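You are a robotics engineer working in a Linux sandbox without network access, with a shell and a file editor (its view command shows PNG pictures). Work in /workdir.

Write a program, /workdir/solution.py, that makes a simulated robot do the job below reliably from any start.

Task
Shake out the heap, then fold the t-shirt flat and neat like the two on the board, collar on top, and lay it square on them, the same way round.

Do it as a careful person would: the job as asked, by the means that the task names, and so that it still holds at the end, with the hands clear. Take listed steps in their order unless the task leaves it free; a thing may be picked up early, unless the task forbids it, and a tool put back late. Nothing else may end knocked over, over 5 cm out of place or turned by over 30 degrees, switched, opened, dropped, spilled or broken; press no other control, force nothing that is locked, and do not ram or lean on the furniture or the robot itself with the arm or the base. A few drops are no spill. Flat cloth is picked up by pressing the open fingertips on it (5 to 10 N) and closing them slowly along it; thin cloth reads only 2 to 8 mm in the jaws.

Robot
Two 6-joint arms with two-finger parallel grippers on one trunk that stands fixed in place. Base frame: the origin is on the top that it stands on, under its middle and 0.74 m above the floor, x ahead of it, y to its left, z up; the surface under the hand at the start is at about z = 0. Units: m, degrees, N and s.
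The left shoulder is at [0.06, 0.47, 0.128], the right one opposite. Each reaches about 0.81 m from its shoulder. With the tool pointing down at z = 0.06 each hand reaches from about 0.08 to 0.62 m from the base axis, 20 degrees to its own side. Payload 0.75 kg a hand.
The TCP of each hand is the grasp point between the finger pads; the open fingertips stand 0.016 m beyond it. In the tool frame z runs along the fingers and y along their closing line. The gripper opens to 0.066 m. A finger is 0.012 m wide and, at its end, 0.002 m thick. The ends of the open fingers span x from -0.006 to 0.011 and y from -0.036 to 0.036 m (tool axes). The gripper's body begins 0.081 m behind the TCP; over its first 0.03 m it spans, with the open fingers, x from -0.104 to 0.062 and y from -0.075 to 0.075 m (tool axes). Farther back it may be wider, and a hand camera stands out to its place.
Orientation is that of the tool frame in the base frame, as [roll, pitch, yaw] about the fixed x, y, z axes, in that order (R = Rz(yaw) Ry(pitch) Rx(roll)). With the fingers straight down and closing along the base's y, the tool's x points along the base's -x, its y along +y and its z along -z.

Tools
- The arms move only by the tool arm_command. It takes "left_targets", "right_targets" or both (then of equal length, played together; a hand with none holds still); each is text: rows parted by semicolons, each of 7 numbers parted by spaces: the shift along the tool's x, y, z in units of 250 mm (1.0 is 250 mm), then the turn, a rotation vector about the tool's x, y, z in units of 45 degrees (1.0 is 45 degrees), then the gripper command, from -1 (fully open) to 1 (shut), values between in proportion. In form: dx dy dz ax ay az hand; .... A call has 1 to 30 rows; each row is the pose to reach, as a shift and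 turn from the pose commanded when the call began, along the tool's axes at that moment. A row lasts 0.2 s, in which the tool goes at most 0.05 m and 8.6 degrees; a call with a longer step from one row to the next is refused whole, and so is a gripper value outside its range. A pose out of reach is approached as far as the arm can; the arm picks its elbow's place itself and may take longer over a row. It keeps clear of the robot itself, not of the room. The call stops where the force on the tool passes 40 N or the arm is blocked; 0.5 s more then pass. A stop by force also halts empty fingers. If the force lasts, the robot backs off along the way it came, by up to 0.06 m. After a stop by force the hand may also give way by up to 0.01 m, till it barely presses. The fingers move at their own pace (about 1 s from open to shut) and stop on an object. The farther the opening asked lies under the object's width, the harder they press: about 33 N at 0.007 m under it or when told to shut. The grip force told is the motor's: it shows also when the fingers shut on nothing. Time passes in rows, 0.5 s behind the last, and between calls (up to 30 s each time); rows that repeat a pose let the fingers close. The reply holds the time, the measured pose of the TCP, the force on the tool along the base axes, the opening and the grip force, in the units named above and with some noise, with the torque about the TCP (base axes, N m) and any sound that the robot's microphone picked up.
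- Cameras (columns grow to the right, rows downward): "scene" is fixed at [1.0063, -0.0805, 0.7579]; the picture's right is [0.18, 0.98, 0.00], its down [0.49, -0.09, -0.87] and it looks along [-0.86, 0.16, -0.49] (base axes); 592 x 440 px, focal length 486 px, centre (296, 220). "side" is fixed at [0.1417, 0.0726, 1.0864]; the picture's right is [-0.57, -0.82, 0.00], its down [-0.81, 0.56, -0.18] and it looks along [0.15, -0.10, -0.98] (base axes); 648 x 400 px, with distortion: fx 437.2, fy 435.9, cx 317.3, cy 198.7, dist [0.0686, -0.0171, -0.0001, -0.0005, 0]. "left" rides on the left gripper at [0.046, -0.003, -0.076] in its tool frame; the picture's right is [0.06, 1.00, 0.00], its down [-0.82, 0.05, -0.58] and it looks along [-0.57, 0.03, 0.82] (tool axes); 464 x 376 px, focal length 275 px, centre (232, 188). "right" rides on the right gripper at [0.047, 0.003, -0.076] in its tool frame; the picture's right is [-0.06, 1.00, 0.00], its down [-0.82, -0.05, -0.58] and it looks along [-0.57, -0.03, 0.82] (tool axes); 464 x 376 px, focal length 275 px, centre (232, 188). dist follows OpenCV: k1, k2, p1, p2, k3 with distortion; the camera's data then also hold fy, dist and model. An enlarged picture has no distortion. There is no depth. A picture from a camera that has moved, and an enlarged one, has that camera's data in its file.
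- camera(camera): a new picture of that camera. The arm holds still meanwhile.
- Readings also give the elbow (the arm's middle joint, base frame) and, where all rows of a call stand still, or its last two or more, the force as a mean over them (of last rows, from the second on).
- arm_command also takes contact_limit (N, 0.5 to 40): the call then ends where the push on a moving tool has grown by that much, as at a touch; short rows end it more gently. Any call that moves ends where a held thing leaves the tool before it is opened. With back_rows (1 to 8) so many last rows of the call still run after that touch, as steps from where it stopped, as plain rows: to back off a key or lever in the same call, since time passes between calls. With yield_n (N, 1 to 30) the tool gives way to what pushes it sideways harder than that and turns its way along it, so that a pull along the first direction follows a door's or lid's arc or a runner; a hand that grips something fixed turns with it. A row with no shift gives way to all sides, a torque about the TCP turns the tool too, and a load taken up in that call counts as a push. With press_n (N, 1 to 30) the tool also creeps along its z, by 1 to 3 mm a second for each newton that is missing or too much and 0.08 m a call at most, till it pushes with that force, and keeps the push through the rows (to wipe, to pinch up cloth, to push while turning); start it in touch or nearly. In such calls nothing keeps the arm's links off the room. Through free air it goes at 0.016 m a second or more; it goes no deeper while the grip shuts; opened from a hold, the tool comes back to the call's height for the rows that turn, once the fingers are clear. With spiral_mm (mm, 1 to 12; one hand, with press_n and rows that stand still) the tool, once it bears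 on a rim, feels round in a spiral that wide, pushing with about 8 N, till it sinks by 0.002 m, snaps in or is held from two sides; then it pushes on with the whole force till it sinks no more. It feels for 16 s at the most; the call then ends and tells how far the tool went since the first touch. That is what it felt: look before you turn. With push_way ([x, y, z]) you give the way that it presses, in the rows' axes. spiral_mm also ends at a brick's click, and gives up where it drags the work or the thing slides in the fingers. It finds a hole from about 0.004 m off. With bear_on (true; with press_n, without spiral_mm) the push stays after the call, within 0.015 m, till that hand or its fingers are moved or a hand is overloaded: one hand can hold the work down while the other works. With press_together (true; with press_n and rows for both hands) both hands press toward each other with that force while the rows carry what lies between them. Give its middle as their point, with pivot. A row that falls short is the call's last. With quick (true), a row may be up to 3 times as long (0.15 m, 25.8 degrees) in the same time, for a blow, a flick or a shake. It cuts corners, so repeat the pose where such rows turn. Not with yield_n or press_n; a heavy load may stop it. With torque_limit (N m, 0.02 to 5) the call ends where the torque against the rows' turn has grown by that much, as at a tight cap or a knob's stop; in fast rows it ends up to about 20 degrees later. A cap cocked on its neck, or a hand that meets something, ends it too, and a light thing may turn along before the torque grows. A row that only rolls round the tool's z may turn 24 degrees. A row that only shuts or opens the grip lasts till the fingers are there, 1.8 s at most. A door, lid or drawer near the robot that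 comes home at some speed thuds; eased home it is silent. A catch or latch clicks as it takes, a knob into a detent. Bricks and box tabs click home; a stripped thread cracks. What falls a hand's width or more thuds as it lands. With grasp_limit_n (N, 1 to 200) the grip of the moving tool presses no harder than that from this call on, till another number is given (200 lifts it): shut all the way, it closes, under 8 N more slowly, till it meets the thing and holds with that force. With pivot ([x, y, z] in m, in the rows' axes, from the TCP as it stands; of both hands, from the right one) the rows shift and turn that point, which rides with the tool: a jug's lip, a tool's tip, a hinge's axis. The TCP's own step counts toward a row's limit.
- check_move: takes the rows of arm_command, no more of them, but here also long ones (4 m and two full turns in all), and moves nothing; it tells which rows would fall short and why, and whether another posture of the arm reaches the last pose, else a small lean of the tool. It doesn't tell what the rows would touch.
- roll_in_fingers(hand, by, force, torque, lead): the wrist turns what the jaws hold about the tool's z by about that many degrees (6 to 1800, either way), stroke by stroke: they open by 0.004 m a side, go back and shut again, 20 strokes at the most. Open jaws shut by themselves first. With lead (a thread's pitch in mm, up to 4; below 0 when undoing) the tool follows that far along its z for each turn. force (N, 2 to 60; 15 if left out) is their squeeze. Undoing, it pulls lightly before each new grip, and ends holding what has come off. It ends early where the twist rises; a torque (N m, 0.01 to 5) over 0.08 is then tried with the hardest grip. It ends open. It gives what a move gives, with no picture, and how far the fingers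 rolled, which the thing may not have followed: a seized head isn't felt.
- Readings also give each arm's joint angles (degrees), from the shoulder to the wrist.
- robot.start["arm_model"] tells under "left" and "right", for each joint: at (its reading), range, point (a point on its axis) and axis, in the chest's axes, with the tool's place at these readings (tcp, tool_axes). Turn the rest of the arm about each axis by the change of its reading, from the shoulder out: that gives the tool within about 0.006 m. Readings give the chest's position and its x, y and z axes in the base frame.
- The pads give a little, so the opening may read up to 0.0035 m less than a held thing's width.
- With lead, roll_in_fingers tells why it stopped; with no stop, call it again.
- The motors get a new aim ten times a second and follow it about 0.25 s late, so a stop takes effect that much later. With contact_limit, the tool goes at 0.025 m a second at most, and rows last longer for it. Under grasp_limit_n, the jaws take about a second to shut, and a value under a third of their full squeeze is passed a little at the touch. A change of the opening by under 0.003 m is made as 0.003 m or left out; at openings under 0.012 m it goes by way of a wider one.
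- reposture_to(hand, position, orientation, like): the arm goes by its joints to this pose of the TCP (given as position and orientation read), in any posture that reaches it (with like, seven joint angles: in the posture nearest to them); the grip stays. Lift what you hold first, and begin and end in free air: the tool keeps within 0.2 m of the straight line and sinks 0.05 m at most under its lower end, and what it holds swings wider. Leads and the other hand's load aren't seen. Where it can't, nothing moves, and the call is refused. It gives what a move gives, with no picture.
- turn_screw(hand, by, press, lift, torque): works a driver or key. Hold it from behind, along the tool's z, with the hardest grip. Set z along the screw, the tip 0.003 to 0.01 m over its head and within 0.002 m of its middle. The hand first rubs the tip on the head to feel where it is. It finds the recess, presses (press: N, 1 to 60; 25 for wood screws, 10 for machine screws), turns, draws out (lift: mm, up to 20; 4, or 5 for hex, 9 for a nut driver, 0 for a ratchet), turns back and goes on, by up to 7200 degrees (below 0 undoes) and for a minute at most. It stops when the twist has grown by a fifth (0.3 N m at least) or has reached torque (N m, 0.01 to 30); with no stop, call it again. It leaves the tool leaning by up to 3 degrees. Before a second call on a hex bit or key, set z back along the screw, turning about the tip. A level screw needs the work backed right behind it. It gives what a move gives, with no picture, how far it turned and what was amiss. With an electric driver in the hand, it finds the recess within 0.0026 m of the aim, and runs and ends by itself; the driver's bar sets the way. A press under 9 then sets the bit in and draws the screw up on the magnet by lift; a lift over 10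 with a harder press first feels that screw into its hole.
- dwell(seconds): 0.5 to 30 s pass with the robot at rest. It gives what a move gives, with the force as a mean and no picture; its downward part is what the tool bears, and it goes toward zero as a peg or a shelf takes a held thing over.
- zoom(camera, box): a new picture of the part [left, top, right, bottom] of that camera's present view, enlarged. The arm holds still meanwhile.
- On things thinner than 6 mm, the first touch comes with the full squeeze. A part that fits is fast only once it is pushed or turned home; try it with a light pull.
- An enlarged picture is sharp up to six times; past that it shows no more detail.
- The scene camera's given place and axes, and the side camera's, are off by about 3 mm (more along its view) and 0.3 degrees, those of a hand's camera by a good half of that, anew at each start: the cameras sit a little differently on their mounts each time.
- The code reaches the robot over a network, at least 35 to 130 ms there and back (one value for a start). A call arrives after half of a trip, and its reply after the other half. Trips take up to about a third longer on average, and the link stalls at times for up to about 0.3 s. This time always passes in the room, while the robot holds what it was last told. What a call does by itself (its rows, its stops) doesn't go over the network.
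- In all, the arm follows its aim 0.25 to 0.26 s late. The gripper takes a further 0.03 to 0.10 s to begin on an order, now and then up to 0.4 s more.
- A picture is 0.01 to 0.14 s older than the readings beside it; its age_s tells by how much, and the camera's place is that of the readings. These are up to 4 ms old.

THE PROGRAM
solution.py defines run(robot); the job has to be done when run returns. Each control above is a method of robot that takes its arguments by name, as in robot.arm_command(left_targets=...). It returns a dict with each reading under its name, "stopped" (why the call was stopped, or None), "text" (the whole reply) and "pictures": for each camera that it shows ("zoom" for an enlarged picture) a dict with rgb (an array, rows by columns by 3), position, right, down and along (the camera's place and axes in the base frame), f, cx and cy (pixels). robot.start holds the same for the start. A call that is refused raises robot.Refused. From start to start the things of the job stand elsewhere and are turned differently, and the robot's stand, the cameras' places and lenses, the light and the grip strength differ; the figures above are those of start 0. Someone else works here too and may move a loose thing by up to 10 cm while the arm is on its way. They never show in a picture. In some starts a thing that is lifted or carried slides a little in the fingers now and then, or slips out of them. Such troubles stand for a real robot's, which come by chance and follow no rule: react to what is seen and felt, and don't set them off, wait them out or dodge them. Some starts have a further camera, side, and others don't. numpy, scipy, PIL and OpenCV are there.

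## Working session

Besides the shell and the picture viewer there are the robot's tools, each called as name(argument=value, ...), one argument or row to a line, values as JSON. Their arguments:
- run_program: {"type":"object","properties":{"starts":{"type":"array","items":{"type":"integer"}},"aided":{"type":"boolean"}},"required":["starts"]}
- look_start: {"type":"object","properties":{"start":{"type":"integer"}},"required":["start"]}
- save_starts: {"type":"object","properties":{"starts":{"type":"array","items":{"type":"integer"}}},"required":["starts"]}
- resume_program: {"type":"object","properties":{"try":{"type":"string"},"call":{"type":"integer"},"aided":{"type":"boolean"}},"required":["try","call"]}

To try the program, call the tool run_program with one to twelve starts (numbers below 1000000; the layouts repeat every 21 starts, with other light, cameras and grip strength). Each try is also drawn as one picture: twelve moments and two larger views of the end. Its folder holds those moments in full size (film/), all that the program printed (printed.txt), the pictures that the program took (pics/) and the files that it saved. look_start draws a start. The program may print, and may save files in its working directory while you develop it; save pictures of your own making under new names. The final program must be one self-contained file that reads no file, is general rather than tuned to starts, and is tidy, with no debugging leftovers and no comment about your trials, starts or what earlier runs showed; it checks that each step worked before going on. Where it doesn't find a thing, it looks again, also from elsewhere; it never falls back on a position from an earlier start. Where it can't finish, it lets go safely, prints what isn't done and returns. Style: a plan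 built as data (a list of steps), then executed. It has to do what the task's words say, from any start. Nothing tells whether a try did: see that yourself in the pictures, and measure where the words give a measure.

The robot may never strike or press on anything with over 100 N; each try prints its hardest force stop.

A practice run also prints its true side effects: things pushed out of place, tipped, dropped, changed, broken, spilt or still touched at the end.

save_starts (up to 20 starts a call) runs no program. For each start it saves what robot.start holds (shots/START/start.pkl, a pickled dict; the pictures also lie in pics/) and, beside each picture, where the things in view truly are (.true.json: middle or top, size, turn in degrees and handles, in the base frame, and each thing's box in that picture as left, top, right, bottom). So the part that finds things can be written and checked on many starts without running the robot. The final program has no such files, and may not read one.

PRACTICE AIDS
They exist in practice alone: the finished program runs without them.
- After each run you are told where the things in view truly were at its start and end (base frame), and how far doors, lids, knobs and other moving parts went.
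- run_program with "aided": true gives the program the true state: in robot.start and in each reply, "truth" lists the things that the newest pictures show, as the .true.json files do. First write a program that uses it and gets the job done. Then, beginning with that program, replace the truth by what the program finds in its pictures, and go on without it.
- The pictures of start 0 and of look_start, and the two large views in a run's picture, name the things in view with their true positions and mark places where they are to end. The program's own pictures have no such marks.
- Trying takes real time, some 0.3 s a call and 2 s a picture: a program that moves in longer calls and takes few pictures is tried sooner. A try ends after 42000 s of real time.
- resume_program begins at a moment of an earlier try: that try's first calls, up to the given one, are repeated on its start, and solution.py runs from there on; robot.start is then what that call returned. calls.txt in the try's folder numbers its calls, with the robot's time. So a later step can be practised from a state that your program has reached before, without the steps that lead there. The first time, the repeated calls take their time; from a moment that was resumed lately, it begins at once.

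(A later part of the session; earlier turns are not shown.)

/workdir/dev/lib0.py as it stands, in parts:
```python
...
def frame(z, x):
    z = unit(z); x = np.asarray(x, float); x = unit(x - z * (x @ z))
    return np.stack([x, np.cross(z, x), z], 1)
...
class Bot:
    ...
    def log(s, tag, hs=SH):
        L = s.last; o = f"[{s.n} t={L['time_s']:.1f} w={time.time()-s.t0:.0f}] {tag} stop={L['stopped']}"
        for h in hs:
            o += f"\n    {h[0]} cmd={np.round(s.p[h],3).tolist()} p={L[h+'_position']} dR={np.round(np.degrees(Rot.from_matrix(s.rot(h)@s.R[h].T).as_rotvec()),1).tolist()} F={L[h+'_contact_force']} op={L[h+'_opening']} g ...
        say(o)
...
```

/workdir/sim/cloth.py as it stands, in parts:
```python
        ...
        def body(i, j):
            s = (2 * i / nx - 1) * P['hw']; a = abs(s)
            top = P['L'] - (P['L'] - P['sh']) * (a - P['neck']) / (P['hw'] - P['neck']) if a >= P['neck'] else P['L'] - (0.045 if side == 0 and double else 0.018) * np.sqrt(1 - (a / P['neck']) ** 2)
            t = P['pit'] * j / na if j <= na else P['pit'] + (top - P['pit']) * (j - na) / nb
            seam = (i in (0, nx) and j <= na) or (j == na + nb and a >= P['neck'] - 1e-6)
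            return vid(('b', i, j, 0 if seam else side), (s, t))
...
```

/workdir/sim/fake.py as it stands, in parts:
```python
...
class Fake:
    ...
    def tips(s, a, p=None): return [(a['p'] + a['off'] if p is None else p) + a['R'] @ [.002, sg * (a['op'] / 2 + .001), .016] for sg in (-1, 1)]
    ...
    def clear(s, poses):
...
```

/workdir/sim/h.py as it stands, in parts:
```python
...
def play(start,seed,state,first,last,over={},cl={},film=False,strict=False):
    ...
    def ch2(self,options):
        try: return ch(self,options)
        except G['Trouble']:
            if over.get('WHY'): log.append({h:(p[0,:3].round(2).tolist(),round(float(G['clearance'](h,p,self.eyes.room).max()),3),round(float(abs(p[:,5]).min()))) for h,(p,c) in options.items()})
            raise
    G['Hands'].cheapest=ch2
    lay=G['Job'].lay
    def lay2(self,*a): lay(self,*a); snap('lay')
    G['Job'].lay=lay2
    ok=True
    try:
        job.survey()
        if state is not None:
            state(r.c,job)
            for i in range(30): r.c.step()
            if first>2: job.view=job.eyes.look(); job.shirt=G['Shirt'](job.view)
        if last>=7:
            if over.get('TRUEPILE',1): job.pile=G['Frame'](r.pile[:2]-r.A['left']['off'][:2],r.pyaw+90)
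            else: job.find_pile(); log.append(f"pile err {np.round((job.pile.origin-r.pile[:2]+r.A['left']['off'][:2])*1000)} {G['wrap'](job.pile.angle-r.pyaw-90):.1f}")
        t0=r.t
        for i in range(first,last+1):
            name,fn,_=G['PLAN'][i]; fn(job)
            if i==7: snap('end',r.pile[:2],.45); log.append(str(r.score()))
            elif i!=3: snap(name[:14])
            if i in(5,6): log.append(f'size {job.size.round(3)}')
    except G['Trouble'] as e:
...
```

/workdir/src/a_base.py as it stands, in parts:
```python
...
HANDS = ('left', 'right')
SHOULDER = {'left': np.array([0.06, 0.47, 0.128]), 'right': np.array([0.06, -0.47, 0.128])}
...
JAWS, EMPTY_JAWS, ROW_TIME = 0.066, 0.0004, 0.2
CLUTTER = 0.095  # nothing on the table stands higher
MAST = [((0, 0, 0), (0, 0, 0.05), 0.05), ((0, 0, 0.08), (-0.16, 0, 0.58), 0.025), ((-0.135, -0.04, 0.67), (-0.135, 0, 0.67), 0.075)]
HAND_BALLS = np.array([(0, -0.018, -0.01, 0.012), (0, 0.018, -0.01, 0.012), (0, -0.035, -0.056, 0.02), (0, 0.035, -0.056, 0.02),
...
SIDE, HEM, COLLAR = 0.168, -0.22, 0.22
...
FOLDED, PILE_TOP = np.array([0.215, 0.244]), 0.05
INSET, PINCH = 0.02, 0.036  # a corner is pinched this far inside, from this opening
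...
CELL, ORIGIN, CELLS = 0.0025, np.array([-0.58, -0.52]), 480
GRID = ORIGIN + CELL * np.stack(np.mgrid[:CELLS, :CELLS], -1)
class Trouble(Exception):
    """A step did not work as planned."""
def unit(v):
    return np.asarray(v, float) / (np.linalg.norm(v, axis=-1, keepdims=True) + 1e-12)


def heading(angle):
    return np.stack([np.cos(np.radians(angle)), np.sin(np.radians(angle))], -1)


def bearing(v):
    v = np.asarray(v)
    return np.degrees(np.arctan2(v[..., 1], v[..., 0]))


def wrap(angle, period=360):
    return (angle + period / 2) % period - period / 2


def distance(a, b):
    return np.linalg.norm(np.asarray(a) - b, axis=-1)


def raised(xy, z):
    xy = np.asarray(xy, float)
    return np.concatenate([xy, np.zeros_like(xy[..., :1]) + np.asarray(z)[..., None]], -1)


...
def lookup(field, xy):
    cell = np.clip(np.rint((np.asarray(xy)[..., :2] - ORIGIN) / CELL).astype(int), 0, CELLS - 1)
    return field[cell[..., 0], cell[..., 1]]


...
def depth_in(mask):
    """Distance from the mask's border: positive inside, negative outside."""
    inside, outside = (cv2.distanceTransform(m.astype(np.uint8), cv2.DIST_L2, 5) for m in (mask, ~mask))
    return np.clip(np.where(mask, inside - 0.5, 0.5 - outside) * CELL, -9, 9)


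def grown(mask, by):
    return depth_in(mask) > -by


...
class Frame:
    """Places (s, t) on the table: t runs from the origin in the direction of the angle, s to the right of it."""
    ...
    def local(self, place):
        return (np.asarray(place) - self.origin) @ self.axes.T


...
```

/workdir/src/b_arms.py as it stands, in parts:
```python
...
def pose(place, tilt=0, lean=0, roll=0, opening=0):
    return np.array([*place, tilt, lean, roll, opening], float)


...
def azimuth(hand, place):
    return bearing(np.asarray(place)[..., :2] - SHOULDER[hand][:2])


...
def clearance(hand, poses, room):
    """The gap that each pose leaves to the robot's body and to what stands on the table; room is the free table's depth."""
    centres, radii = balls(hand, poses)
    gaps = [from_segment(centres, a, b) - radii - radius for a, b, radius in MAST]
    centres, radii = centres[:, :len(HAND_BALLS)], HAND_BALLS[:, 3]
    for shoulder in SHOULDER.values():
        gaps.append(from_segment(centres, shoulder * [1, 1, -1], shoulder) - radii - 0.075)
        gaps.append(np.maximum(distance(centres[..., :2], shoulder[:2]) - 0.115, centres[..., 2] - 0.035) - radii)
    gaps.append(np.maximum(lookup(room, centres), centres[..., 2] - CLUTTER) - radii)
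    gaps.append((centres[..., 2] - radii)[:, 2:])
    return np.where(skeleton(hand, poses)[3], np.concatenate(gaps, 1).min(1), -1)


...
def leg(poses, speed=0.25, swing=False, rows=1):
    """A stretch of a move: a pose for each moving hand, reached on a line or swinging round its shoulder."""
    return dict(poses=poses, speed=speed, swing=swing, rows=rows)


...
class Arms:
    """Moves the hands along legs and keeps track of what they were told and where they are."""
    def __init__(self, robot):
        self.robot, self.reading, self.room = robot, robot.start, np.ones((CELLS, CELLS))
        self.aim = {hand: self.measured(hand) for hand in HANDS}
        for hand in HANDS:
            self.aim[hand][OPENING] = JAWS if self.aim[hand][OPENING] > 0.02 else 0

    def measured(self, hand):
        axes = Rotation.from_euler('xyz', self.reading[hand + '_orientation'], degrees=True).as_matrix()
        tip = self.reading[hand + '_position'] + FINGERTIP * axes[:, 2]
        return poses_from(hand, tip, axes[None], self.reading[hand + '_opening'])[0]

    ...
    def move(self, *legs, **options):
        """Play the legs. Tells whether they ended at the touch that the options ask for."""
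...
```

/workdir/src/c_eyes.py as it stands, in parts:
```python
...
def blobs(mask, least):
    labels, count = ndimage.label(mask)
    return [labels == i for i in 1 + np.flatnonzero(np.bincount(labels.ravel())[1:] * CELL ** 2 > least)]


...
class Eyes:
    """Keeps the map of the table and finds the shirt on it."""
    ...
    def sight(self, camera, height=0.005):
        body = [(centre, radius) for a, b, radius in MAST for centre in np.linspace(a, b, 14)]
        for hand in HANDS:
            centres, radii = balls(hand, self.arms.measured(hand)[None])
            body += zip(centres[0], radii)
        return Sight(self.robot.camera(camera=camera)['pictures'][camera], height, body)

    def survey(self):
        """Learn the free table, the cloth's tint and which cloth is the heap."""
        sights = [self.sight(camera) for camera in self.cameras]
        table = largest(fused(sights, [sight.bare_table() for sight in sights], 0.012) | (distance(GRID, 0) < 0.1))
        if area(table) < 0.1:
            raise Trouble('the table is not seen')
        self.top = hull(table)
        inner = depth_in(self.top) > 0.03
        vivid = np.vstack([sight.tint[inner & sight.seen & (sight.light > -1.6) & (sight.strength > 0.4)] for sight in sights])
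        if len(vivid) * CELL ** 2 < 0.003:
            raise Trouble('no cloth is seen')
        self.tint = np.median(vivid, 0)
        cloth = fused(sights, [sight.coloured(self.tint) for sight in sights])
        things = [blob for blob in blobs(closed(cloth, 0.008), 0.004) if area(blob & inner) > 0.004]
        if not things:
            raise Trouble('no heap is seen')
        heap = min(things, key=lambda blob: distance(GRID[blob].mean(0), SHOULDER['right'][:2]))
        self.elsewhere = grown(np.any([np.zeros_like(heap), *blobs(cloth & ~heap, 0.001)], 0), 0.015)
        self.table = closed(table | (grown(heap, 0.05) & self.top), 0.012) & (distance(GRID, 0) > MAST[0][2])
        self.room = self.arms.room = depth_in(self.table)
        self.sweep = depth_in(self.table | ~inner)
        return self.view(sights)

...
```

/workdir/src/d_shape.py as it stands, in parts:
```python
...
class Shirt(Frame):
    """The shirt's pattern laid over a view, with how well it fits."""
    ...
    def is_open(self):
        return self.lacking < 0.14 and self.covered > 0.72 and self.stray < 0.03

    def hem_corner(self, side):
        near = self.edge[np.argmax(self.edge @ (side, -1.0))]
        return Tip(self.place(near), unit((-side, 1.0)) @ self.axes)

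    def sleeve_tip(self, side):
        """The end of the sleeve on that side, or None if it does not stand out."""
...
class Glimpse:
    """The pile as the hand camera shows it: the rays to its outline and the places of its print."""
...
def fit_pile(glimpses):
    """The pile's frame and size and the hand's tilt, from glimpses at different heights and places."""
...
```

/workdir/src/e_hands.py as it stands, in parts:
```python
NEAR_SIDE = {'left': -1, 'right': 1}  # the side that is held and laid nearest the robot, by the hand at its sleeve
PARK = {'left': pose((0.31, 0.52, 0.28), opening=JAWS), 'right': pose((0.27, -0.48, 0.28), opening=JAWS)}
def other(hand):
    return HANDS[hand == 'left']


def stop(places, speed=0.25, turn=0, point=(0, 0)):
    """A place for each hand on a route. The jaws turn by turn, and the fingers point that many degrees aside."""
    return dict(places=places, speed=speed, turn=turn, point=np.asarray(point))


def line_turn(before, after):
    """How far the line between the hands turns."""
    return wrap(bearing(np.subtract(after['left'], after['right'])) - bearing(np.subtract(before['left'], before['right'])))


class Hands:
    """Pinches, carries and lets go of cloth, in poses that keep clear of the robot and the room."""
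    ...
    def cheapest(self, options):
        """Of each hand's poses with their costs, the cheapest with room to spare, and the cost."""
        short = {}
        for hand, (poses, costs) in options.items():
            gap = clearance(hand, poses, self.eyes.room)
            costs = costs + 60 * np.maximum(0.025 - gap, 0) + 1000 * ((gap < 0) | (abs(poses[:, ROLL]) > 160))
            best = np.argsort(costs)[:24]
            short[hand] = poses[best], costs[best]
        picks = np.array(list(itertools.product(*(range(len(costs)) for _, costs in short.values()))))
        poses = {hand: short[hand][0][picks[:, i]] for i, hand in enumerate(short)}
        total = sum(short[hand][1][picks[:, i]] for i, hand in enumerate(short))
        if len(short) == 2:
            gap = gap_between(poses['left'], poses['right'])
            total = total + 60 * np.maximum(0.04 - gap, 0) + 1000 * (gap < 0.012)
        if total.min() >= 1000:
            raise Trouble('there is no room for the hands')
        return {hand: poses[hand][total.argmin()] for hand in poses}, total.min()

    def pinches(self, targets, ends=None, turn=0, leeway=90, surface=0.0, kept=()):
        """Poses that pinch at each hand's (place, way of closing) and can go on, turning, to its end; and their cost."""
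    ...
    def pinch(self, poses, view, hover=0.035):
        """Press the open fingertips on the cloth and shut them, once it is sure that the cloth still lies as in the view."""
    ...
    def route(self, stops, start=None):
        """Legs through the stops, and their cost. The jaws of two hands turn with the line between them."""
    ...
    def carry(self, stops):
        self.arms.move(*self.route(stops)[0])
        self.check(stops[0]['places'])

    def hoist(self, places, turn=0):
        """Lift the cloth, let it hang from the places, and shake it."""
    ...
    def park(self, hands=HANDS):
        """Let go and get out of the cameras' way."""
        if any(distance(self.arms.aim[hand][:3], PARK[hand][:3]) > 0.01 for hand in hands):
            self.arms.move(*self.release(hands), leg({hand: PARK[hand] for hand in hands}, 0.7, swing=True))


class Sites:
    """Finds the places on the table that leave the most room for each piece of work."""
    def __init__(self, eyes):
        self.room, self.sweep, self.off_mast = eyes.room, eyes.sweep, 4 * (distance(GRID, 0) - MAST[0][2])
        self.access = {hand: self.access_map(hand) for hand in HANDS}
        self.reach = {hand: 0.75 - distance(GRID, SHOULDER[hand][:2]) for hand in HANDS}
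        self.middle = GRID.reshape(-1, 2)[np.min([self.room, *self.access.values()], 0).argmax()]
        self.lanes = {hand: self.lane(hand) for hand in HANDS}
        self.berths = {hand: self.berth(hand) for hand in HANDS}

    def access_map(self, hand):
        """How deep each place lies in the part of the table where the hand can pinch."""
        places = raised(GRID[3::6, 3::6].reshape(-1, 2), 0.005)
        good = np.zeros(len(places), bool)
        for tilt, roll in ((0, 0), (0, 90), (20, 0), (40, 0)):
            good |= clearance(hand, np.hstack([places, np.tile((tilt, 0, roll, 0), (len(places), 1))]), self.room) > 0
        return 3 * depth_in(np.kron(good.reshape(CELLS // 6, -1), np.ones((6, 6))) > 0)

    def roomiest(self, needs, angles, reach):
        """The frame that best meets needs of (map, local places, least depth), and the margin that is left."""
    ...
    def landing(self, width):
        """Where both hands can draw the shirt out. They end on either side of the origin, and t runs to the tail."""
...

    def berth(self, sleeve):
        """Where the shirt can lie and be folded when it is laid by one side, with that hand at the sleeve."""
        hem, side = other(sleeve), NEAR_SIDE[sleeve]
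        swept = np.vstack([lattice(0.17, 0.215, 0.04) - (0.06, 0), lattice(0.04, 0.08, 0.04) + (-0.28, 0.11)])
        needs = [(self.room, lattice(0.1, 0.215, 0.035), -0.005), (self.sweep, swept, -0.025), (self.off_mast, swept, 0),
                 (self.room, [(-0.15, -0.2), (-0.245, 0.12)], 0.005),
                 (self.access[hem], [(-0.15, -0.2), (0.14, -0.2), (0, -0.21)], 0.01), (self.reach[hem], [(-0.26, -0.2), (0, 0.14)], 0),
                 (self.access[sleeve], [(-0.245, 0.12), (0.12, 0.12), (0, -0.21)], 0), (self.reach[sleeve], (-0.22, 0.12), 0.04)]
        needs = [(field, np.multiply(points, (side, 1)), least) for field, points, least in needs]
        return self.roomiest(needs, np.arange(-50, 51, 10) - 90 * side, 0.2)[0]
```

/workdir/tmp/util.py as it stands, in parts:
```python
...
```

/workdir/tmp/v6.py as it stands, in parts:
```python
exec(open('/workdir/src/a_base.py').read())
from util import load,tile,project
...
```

View /workdir/tmp/o.png

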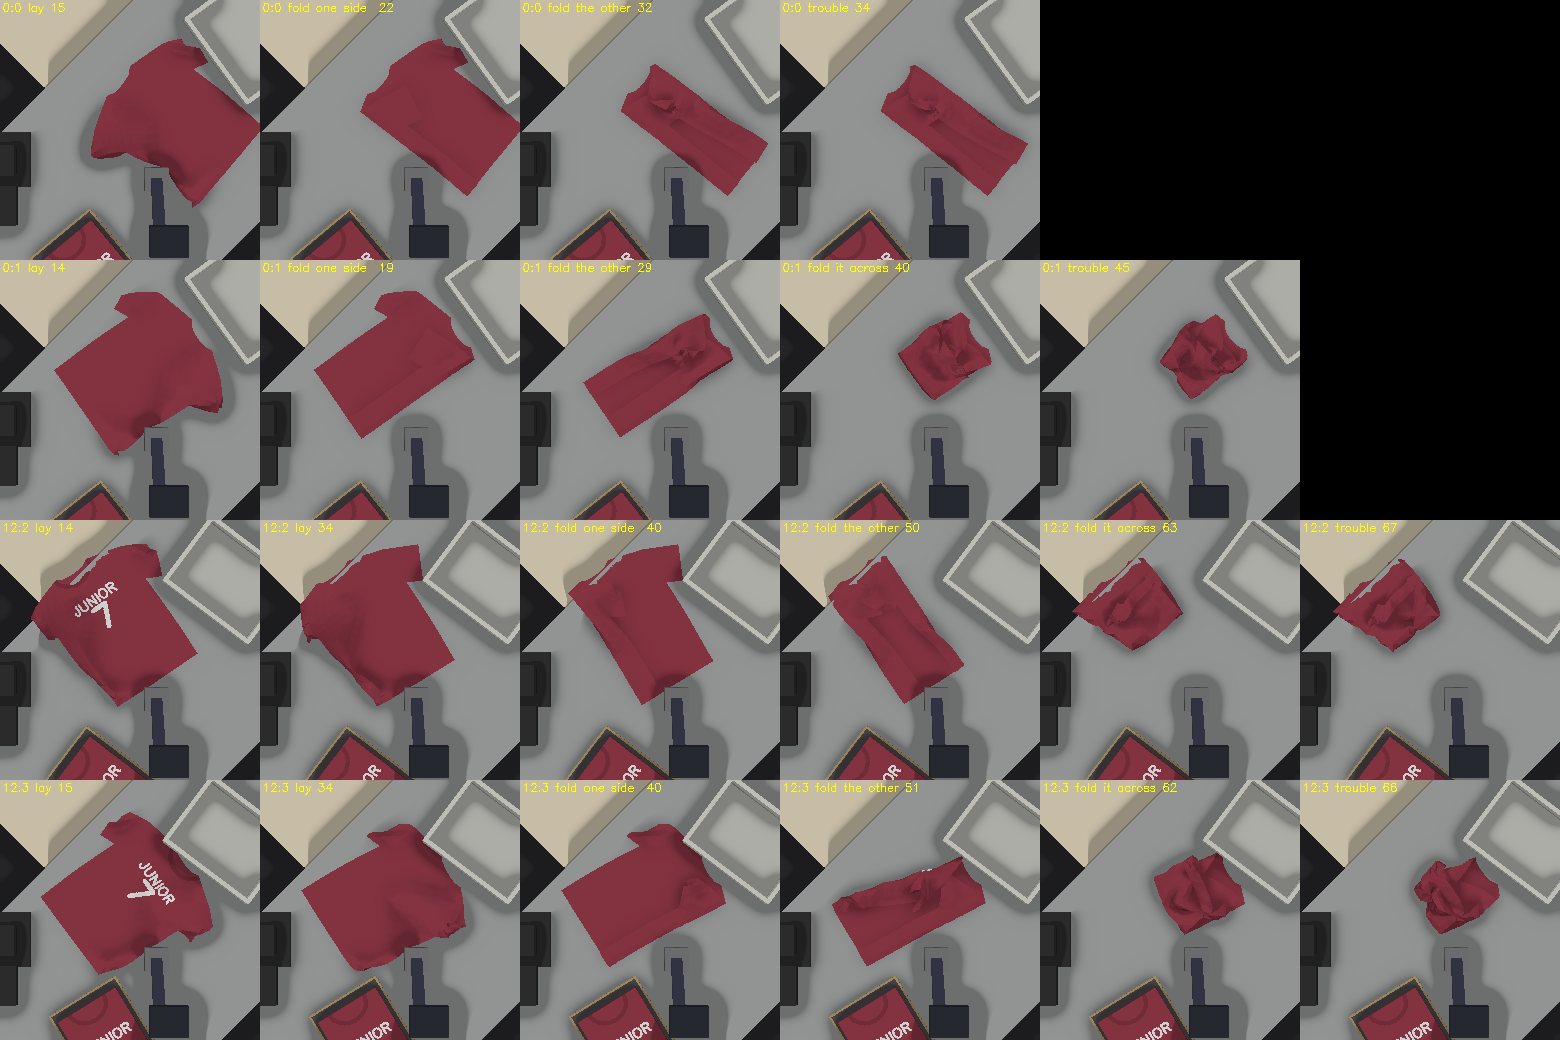

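```bash
cd /workdir && python - <<'EOF'
s=open('src/a_base.py').read()
s=s.replace("(-0.16, 0, 0.58), 0.025)","(-0.16, 0, 0.58), 0.032)")
open('src/a_base.py','w').write(s)
s=open('src/b_arms.py').read()
s=s.replace('''"""The gap that each pose leaves to the robot's body and to what stands on the table; room is the free table's depth."""''','''"""The gap that each pose leaves to the robot and to the room: maps of the distance from things, with their heights."""''')
s=s.replace("    gaps.append(np.maximum(lookup(room, centres), centres[..., 2] - CLUTTER) - radii)\n","    gaps += [np.maximum(lookup(field, centres), centres[..., 2] - height) - radii for field, height in room]\n")
s=s.replace("robot, robot.start, np.ones((CELLS, CELLS))","robot, robot.start, []")
open('src/b_arms.py','w').write(s)
s=open('src/c_eyes.py').read()
s=s.replace("self.room = self.arms.room = depth_in(self.table)","self.room = depth_in(self.table)\n        self.arms.room = [(self.room, CLUTTER)]")
open('src/c_eyes.py','w').write(s)
s=open('src/e_hands.py').read()
s=s.replace("clearance(hand, poses, self.eyes.room)","clearance(hand, poses, self.arms.room)")
s=s.replace("(len(places), 1))]), self.room) > 0","(len(places), 1))]), [(self.room, CLUTTER)]) > 0")
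s=s.replace("        self.berths = {hand: self.berth(hand) for hand in HANDS}\n","")
s=s.replace("    def berth(self, sleeve):\n        \"\"\"Where the shirt can lie and be folded when it is laid by one side, with that hand at the sleeve.\"\"\"","    def berths(self, sleeve):\n        \"\"\"Where the shirt can lie and be folded when it is laid by one side, with that hand at the sleeve; and the margins.\"\"\"")
s=s.replace("return self.roomiest(needs, np.arange(-50, 51, 10) - 90 * side, 0.2)[0]","return [self.roomiest(needs, [angle - 90 * side], 0.2) for angle in range(-48, 49, 12)]")
open('src/e_hands.py','w').write(s)
s=open('sim/h.py').read()
s=s.replace("G['clearance'](h,p,self.eyes.room)","G['clearance'](h,p,self.arms.room)")
s=s.replace("job.pile=G['Frame'](r.pile[:2]-r.A['left']['off'][:2],r.pyaw+90)","job.note_pile(G['Frame'](r.pile[:2]-r.A['left']['off'][:2],r.pyaw+90))")
s=s.replace("        job.survey()\n","        job.survey(); log.clear(); log.append({h:(f.origin.round(2).tolist(),int(f.angle)) for h,f in job.berths.items()}) if over.get('WHY') else 0\n")
open('sim/h.py','w').write(s)
EOF
cat > src/f_job.py <<'EOF'
HALF_WIDTH, LENGTH = 0.1, 0.236  # where the folds are made
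GATHER, LEAD = 0.012, 0.55
HEM_END, LEAN_FOLD = -1, 35
HEM_GRIP, SLEEVE_GRIP = np.array([0.152, -0.205]), np.array([0.245, 0.12])


def require(condition, complaint):
    if not condition:
        raise Trouble(complaint)


def cheapest_of(plan, choices, complaint='there is no way to take hold of the shirt'):
    """Of the choices that can be planned, the plan that costs least. A plan begins with its cost."""
    plans = []
    for choice in choices:
        with contextlib.suppress(Trouble):
            plans.append(plan(*choice))
    require(plans, complaint)
    return min(plans, key=lambda plan: plan[0])


def fold_stops(frame, starts, ends, base):
    """Stops that carry each hand's grip over a fold, from its start to its end in the frame."""
    def places(share, height):
        return {hand: raised(frame.place(start + (ends[hand] - start) * share), base + height * distance(ends[hand], start) / 2)
                for hand, start in starts.items()}

    back = LEAN_FOLD * unit(sum(starts.values()) - sum(ends.values())) @ frame.axes
    return [stop(places(0.12, 0.35), 0.15), stop(places(0.5, 0.85), 0.2, point=back / 2),
            stop(places(0.85, 0.35), 0.2, point=back), stop(places(1, 0), 0.12, point=back)]


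def near_ends(berth, sleeve, grips):
    """Where the hands end when they draw the shirt into its berth. The grips are (distance from the middle line, t)."""
    rises = {hand: s - grips[other(sleeve)][0] + 0.035 for hand, (s, _) in grips.items()}
    return {hand: raised(berth.place(((s - 0.37 * rises[hand]) * NEAR_SIDE[sleeve], t)), rises[hand]) for hand, (s, t) in grips.items()}


def near_fold(shirt, sleeve, grips):
    """Stops that fold the held side over the body."""
    starts, ends = ({hand: np.array([NEAR_SIDE[sleeve] * (HALF_WIDTH + way * (s - GATHER - HALF_WIDTH)), t])
                     for hand, (s, t) in grips.items()} for way in (1, -1))
    return fold_stops(shirt, starts, ends, 0.012)[1:]


class Job:
    """The steps of the job. Each checks its result and raises Trouble if it falls short."""

    def __init__(self, robot):
        self.arms = Arms(robot)
        self.eyes = Eyes(robot, self.arms)
        self.hands = Hands(self.arms, self.eyes)

    def look(self):
        self.hands.park()
        self.view = self.eyes.look()
        return self.view

    def fold_plan(self, frame, starts, ends, base):
        """The cost, the pinches and the stops of a fold."""
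        way = (sum(ends.values()) - sum(starts.values())) @ frame.axes
        poses, cost = self.hands.pinches({hand: (frame.place(start), way) for hand, start in starts.items()},
                                         {hand: frame.place(end) for hand, end in ends.items()})
        stops = fold_stops(frame, starts, ends, base)
        return cost + self.hands.route(stops, poses)[1] / 3, poses, stops

    def far_plan(self, shirt, sleeve, grips):
        far = -NEAR_SIDE[sleeve]
        return self.fold_plan(shirt, grips, {hand: np.array([2 * far * (HALF_WIDTH + GATHER) - s, t]) for hand, (s, t) in grips.items()}, 0.012)

    def across_plan(self, strip, size):
        def plan(side):
            start = HEM_END * (size[1] / 2 - INSET)
            starts, ends = ({hand: np.array([s * side * (size[0] / 2 - 0.028), t]) for hand, s in zip(HANDS, (-1, 1))}
                            for t in (start, 2 * HEM_END * (LENGTH - size[1] / 2 + GATHER) - start))
            return self.fold_plan(strip, starts, ends, 0.025)

        return cheapest_of(plan, [(-1,), (1,)])

    def rehearse(self, sleeve, berth, margin):
        """What it costs to make all the folds at a berth."""
        grips = {sleeve: SLEEVE_GRIP, other(sleeve): HEM_GRIP}
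        cost = self.hands.route([stop(near_ends(berth, sleeve, grips)), *near_fold(berth, sleeve, grips)], PARK)[1] / 3
        cost += self.far_plan(berth, sleeve, {hand: grip * (-NEAR_SIDE[sleeve], 1) for hand, grip in grips.items()})[0]
        return cost + self.across_plan(berth, (2 * HALF_WIDTH, COLLAR - HEM))[0] - 250 * margin, berth

    def survey(self):
        self.hands.park()
        self.eyes.survey()
        self.sites = Sites(self.eyes)
        self.berths = {}
        for hand in HANDS:
            with contextlib.suppress(Trouble):
                self.berths[hand] = cheapest_of(self.rehearse, [(hand, *berth) for berth in self.sites.berths(hand)])[1]
        require(self.berths, 'there is no room to fold the shirt')

    def shake_out(self):
        """Pick the shirt up with one hand, shake it and trail it along the table."""
        view = self.look()
        depth = depth_in(view.cloth)

        def plan(hand):
            room = np.min([depth, self.sites.access[hand], np.maximum(self.eyes.room, 0.02)], 0)
            place = GRID.reshape(-1, 2)[room.argmax()]
            require(room.max() > 0.005, 'the shirt is out of reach')
            poses, cost = self.hands.pinches({hand: (place, heading(azimuth(hand, place) + 90))})
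            return cost - 100 * room.max() - (hand == 'right'), hand, poses

        _, self.holder, poses = cheapest_of(plan, zip(HANDS))
        self.hands.pinch(poses, view, hover=0.13)
        self.trail()

    def trail(self):
        lane = self.sites.lanes[self.holder]
        self.hands.hoist({self.holder: raised(lane.place((0, 0.36)), 0.56)})
        self.hands.carry([stop({self.holder: raised(lane.place((0, 0.5)), 0.4)}, 0.4),
                          stop({self.holder: raised(lane.origin, 0.08)}, 0.3)])
        self.view, self.tail = self.eyes.look(), lane

    def regrip(self):
        """Let the free hand take the corner that trails farthest."""
        free, held = other(self.holder), self.arms.aim[self.holder][:3]

        def plan(tip):
            far = self.tail.local(tip.place)[1]
            require(far > 0.12 and distance(tip.place, held[:2]) > 0.17 and lookup(self.eyes.room, tip.grip) > 0, 'no corner trails')
            turn = wrap(100 - bearing(tip.grip - held[:2]) + 180 * (free == 'right'))
            poses, cost = self.hands.pinches({free: (tip.grip, tip.inward)}, turn=turn, kept=[self.holder])
            return cost / 20 - tip.boldness - 2 * far, poses

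        self.hands.pinch(cheapest_of(plan, zip(tips(self.view)))[1], self.view)
        self.holder = free

    def lay(self, ends, way, drop):
        """Hang the shirt from both hands, shake it, and draw it onto the table. It trails the ends in the given way."""
        low = min(end[Z] for end in ends.values())

        def places(out, height):
            return {hand: end + raised(way * (out + LEAD * (end[Z] - low)), height - low) for hand, end in ends.items()}

        def farthest(height):
            outs = [places(out, height) for out in np.arange(0.2, 0.55, 0.01)]
            return [there for there in outs if all(distance(there[hand], SHOULDER[hand]) < 0.78 for hand in HANDS)][-1]

        hanging = places(0.2, 0.49)
        self.hands.hoist(hanging, line_turn({hand: self.arms.aim[hand][:2] for hand in HANDS}, {hand: hanging[hand][:2] for hand in HANDS}))
        self.hands.carry([stop(farthest(drop + 0.06), 0.35), stop(farthest(drop), 0.2), stop(ends, 0.25)])
        self.view = self.eyes.look()

    def spread(self):
        """Change grips, corner by corner, till the shirt lies open."""
        for _ in range(5):
            self.regrip()
            width = min(distance(self.arms.aim['left'][:3], self.arms.aim['right'][:3]), 0.52)
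            self.tail = self.sites.landing(width)
            ends = {hand: raised(self.tail.place((s, 0)), 0.03) for hand, s in zip(HANDS, (-width / 2, width / 2))}
            self.lay(ends, self.tail.axes[1], 0.38)
            self.shirt = Shirt(self.view)
            if self.shirt.is_open():
                return
        raise Trouble('the shirt does not open')

    def side_plan(self, shirt, side, sleeve):
        """The cost and the pinches of taking one side, with that hand at its sleeve; and the grips' places on the shirt."""
        corners = {sleeve: shirt.sleeve_tip(side), other(sleeve): shirt.hem_corner(side)}
        require(corners[sleeve] and all(lookup(self.eyes.room, tip.grip) > 0 for tip in corners.values()), 'that side cannot be taken')
        grips = {hand: shirt.local(tip.grip) * (side, 1) for hand, tip in corners.items()}
        ends = near_ends(self.berths[sleeve], sleeve, grips)
        turn = line_turn({hand: tip.grip for hand, tip in corners.items()}, {hand: end[:2] for hand, end in ends.items()})
        require(abs(turn) < 135, 'the arms would cross')
        poses, cost = self.hands.pinches({hand: (tip.grip, shirt.axes[0]) for hand, tip in corners.items()}, ends, turn)
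        return cost + 8 * (shirt.face_up == (side == NEAR_SIDE[sleeve])), sleeve, poses, grips

    def fold_first_side(self):
        """Take one side, lay the shirt face down by it, and fold that side in."""
        shirt, sides = Shirt(self.look(), self.shirt), (-1, 1)
        for _ in range(2):
            _, self.sleeve, poses, grips = cheapest_of(self.side_plan, itertools.product([shirt], sides, self.berths))
            berth, near = self.berths[self.sleeve], NEAR_SIDE[self.sleeve]
            self.hands.pinch(poses, self.view)
            self.lay(near_ends(berth, self.sleeve, grips), -near * berth.axes[0], 0.34)
            laid = SAMPLES[:, 0] * near < 0.06
            shirt = Shirt(self.view, berth, laid)
            grips = {hand: (s, shirt.local(self.arms.aim[hand][:2])[1]) for hand, (s, _) in grips.items()}
            self.hands.carry(near_fold(shirt, self.sleeve, grips))
            self.shirt = shirt = Shirt(self.look(), shirt, laid)
            if not shirt.face_up:
                require(shirt.is_open(), 'the shirt does not lie flat')
                return
            sides = [-near]
        raise Trouble('the shirt still lies face up')

    def fold_second_side(self):
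        shirt, far = self.shirt, -NEAR_SIDE[self.sleeve]
        corners = {self.sleeve: shirt.sleeve_tip(far), other(self.sleeve): shirt.hem_corner(far)}
        if not corners[self.sleeve]:
            raise Trouble('the far sleeve does not lie out')
        _, poses, stops = self.far_plan(shirt, self.sleeve, {hand: shirt.local(tip.grip) for hand, tip in corners.items()})
        self.hands.pinch(poses, self.view)
        self.hands.carry(stops)
        self.bundle, self.size, jutting = box(self.look().cloth, shirt.angle)
        require(abs(self.size[0] - FOLDED[0]) < 0.022 and jutting[0] < 0.02, 'the sides are not folded in neatly')

    def fold_across(self):
        """Fold the hem up to the shoulders."""
        _, poses, stops = self.across_plan(self.bundle, self.size)
        self.hands.pinch(poses, self.view)
        self.hands.carry(stops)
        self.bundle, self.size, jutting = box(self.look().cloth, self.bundle.angle + 180 * (HEM_END > 0))
        require(abs(self.size - FOLDED).max() < 0.022 and jutting.max() < 0.02, 'the shirt is not folded square')

    def glimpse(self, place, back, height, aside=0):
        """Look at a place with the left hand's camera, from nearer its shoulder."""
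        spot = Frame(place, azimuth('left', place)).place((aside, -back))
        there = {'left': pose(raised(spot, height), tilt=-8, opening=JAWS)}
        self.arms.move(leg(there, 0.5, swing=True), leg(there, rows=2))
        return Glimpse(self.eyes.sight('left', PILE_TOP - 0.005), self.eyes.tint, self.arms.measured('left')[:3], place)

    def find_pile(self):
        """Find the pile with the left hand's camera, first where the fixed cameras saw other cloth."""
        guesses = sorted((GRID[blob].mean(0) for blob in blobs(self.eyes.elsewhere & grown(self.eyes.top, 0.1), 0.004)), key=np.linalg.norm)
        guesses = [place for place in guesses if distance(place, SHOULDER['left'][:2]) < 0.65][:1]
        for guess in guesses + [SHOULDER['left'][:2] + 0.45 * heading(angle) for angle in (-135, -165, -110)]:
            with contextlib.suppress(Trouble):
                middle = self.glimpse(guess, 0.2, 0.27).middle
                views = ((0.2, 0.27, 0.08), (0.2, 0.27, -0.08), (0.15, 0.12, 0))
                self.note_pile(fit_pile([self.glimpse(middle, *view) for view in views])[0])
                return self.hands.park()
        raise Trouble('the pile is not found')

    def note_pile(self, pile):
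        self.pile = pile
        low = (abs(pile.local(GRID)) < FOLDED / 2 + 0.09).all(-1)
        self.arms.room = [(self.eyes.room, PILE_TOP), (depth_in(self.eyes.table | low), CLUTTER)]

    def stack(self):
        """Take the folded shirt by its fold, turn it over and lay it on the pile, collar first."""
        bundle, pile, length = self.bundle, self.pile, self.size[1]
        edge = INSET - length / 2
        swing = azimuth('left', pile.origin) - azimuth('left', bundle.origin)
        turn = swing + wrap(pile.angle + 180 * (HEM_END < 0) - bundle.angle - swing)
        poses, _ = self.hands.pinches({'left': (bundle.place((0, edge)), bundle.axes[1])}, {'left': pile.origin}, turn, leeway=0)
        self.hands.pinch(poses, self.view)
        high = PILE_TOP + length + 0.02
        first, last = bundle.place((0, edge + 0.6 * length)), pile.place((0, length / 2 + 0.05))
        shoulder = SHOULDER['left'][:2]
        angles = np.linspace(azimuth('left', first), azimuth('left', last), 5)
        arc = shoulder + heading(angles) * np.array([0, 0.29, 0.29, 0.29, distance(last, shoulder)])[:, None]
        stops = [stop({'left': raised(first, high - 0.04)}, 0.2)]
        stops += [stop({'left': raised(place, high)}, 0.2, turn / 4) for place in arc[1:]]
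        stops += [stop({'left': raised(last, high - 0.06)}, 0.1),
                  stop({'left': raised(pile.place((0, edge + GATHER)), PILE_TOP + 0.02)}, 0.12)]
        self.hands.carry(stops)
        self.hands.park()


PLAN = [('look the table over', Job.survey, 0), ('find the pile', Job.find_pile, 1), ('shake out the heap', Job.shake_out, 2),
        ('spread the shirt', Job.spread, 2), ('fold one side in', Job.fold_first_side, 2),
        ('fold the other side in', Job.fold_second_side, 2), ('fold it across', Job.fold_across, 2),
        ('lay it on the pile', Job.stack, 2)]
EOF
cd sim; time python h.py 4 7 flat 0:0 0:1 12:2 12:3 18:4 19:5 FILM=1 WHY=1 | cut -c1-900
```

```text
0:0 t=33 awake=19 calls=28 wall=21 [{'left': ([0.16, -0.03], 54), 'right': ([0.19, 0.04], -54)}, {'left': ([0.29, 0.31, 0.0], -0.004, 3), 'right': ([0.41, 0.08, 0.0], 0.037, 5)}, [9.5, 'the arms would cross', 'there is no room for t', 'the arms would cross'], 'size [0.201 0.425]', [8.3, 6.3], 'TROUBLE a move fell short @fold_across:207/pinch:68/move:165/send:192'] [(32.2, "SHORT ('left', 'the arm would meet the other arm') row 7/12 [ 0.02 -0.15  0.17] [ 0.23 -0.42 -0.88]")]
0:1 t=57 awake=43 calls=42 wall=54 [{'left': ([0.16, -0.03], 60), 'right': ([0.19, 0.04], -57)}, {'left': ([0.45, 0.17, 0.0], -0.003, 3), 'right': ([0.2, 0.39, 0.0], -1.0, 2)}, {'right': ([0.45, 0.17, 0.0], -1.0, 3), 'left': ([0.2, 0.39, 0.0], 0.008, 2)}, ['there is no room for t', 'there is no room for t', 'the arms would cross', 9.7], 'size [0.194 0.426]', {'left': ([0.06, 0.15, 0.08], 0.096, 10), 'right': ([0.18, 0.22, 0.08], 0.1, 9)}, ['there is no room for t', 5.2], '!the shirt is not folded square', 'size [0.189 0.216]', 'TROUBLE a move fell short @stack:254/park:123/move:165/send:192'] [(6.3, 'JOINT JUMP right [  76.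    7.  135.   66.   28. -104.] [ 81.   0. 124.  25.  39. -56.]'), (56.2, 'SHORT (\'left\', "the arm would meet the robot\'s body") row 6/13 [-0.07  0.01  0.21] [ 0.05 -0.19 -0.98]')]
12:2 t=1 awake=0 calls=7 wall=9 [{'right': ([0.18, 0.09], -54)}, {'right': ([0.46, 0.03, 0.0], -0.017, 2), 'left': ([0.13, -0.08, 0.0], 0.04, 3)}, ['that side cannot be ta', 'there is no room for t'], 'TROUBLE there is no way to take hold of the shirt @fold_first_side:178/co2:31/cheapest_of:18/soft:23/require:9'] []
12:3 t=3 awake=0 calls=8 wall=8 [{'left': ([0.08, 0.12], 120)}, {'left': ([-0.05, 0.26, 0.0], 0.039, 2), 'right': ([0.26, 0.36, 0.0], -1.0, 3)}, [17.5, 'there is no room for t'], 'TROUBLE a move fell short @fold_first_side:180/pinch:68/move:165/send:192'] [(2.7, "SHORT ('left', 'the arm would meet the other arm') row 5/8 [ 0.23 -0.14  0.17] [ 0.65 -0.29 -0.71]")]
18:4 t=15 awake=10 calls=13 wall=13 [{'left': ([0.02, -0.01], 132), 'right': ([0.15, 0.07], -54)}, [10.9, 'the arms would cross', 9.8, 'the arms would cross'], 'TROUBLE a move fell short @fold_first_side:181/lay2:43/lay:147/carry:97/move:165/send:192'] [(7.3, 'HIT body on surface left'), (14.6, 'JOINT JUMP left [-102.   -9.  148.   -9.  -41.   53.] [-114.    4.  145.  150.   61. -121.]'), (14.8, 'SHORT (\'left\', "the arm would meet the robot\'s body") row 18/29 [-0.04  0.05  0.16] [ 0.21 -0.97  0.1 ]')]
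19:5 t=54 awake=38 calls=44 wall=26 [{'left': ([0.06, 0.09], 111), 'right': ([0.15, 0.06], -63)}, {'right': ([0.46, 0.15, 0.0], -0.001, 3), 'left': ([0.21, 0.39, 0.0], -0.002, 0)}, ['the arms would cross', 'there is no room for t', 'the arms would cross', 9.8], ['the arms would cross', 4.9], '!the sides are not folded in neatly', 'size [0.17  0.424]', {'left': ([0.0, 0.17, 0.08], 0.075, 8), 'right': ([0.11, 0.22, 0.08], 0.071, 9)}, ['there is no room for t', 8.9], 'TROUBLE a move fell short @fold_across:208/carry:97/move:165/send:192'] [(53.4, "SHORT ('left', 'the arm would meet the other arm') row 14/23 [0.19 0.05 0.12] [-0.02 -0.19 -0.98]")]
real	1m18.492s
user	2m1.526s
sys	0m2.171s
```

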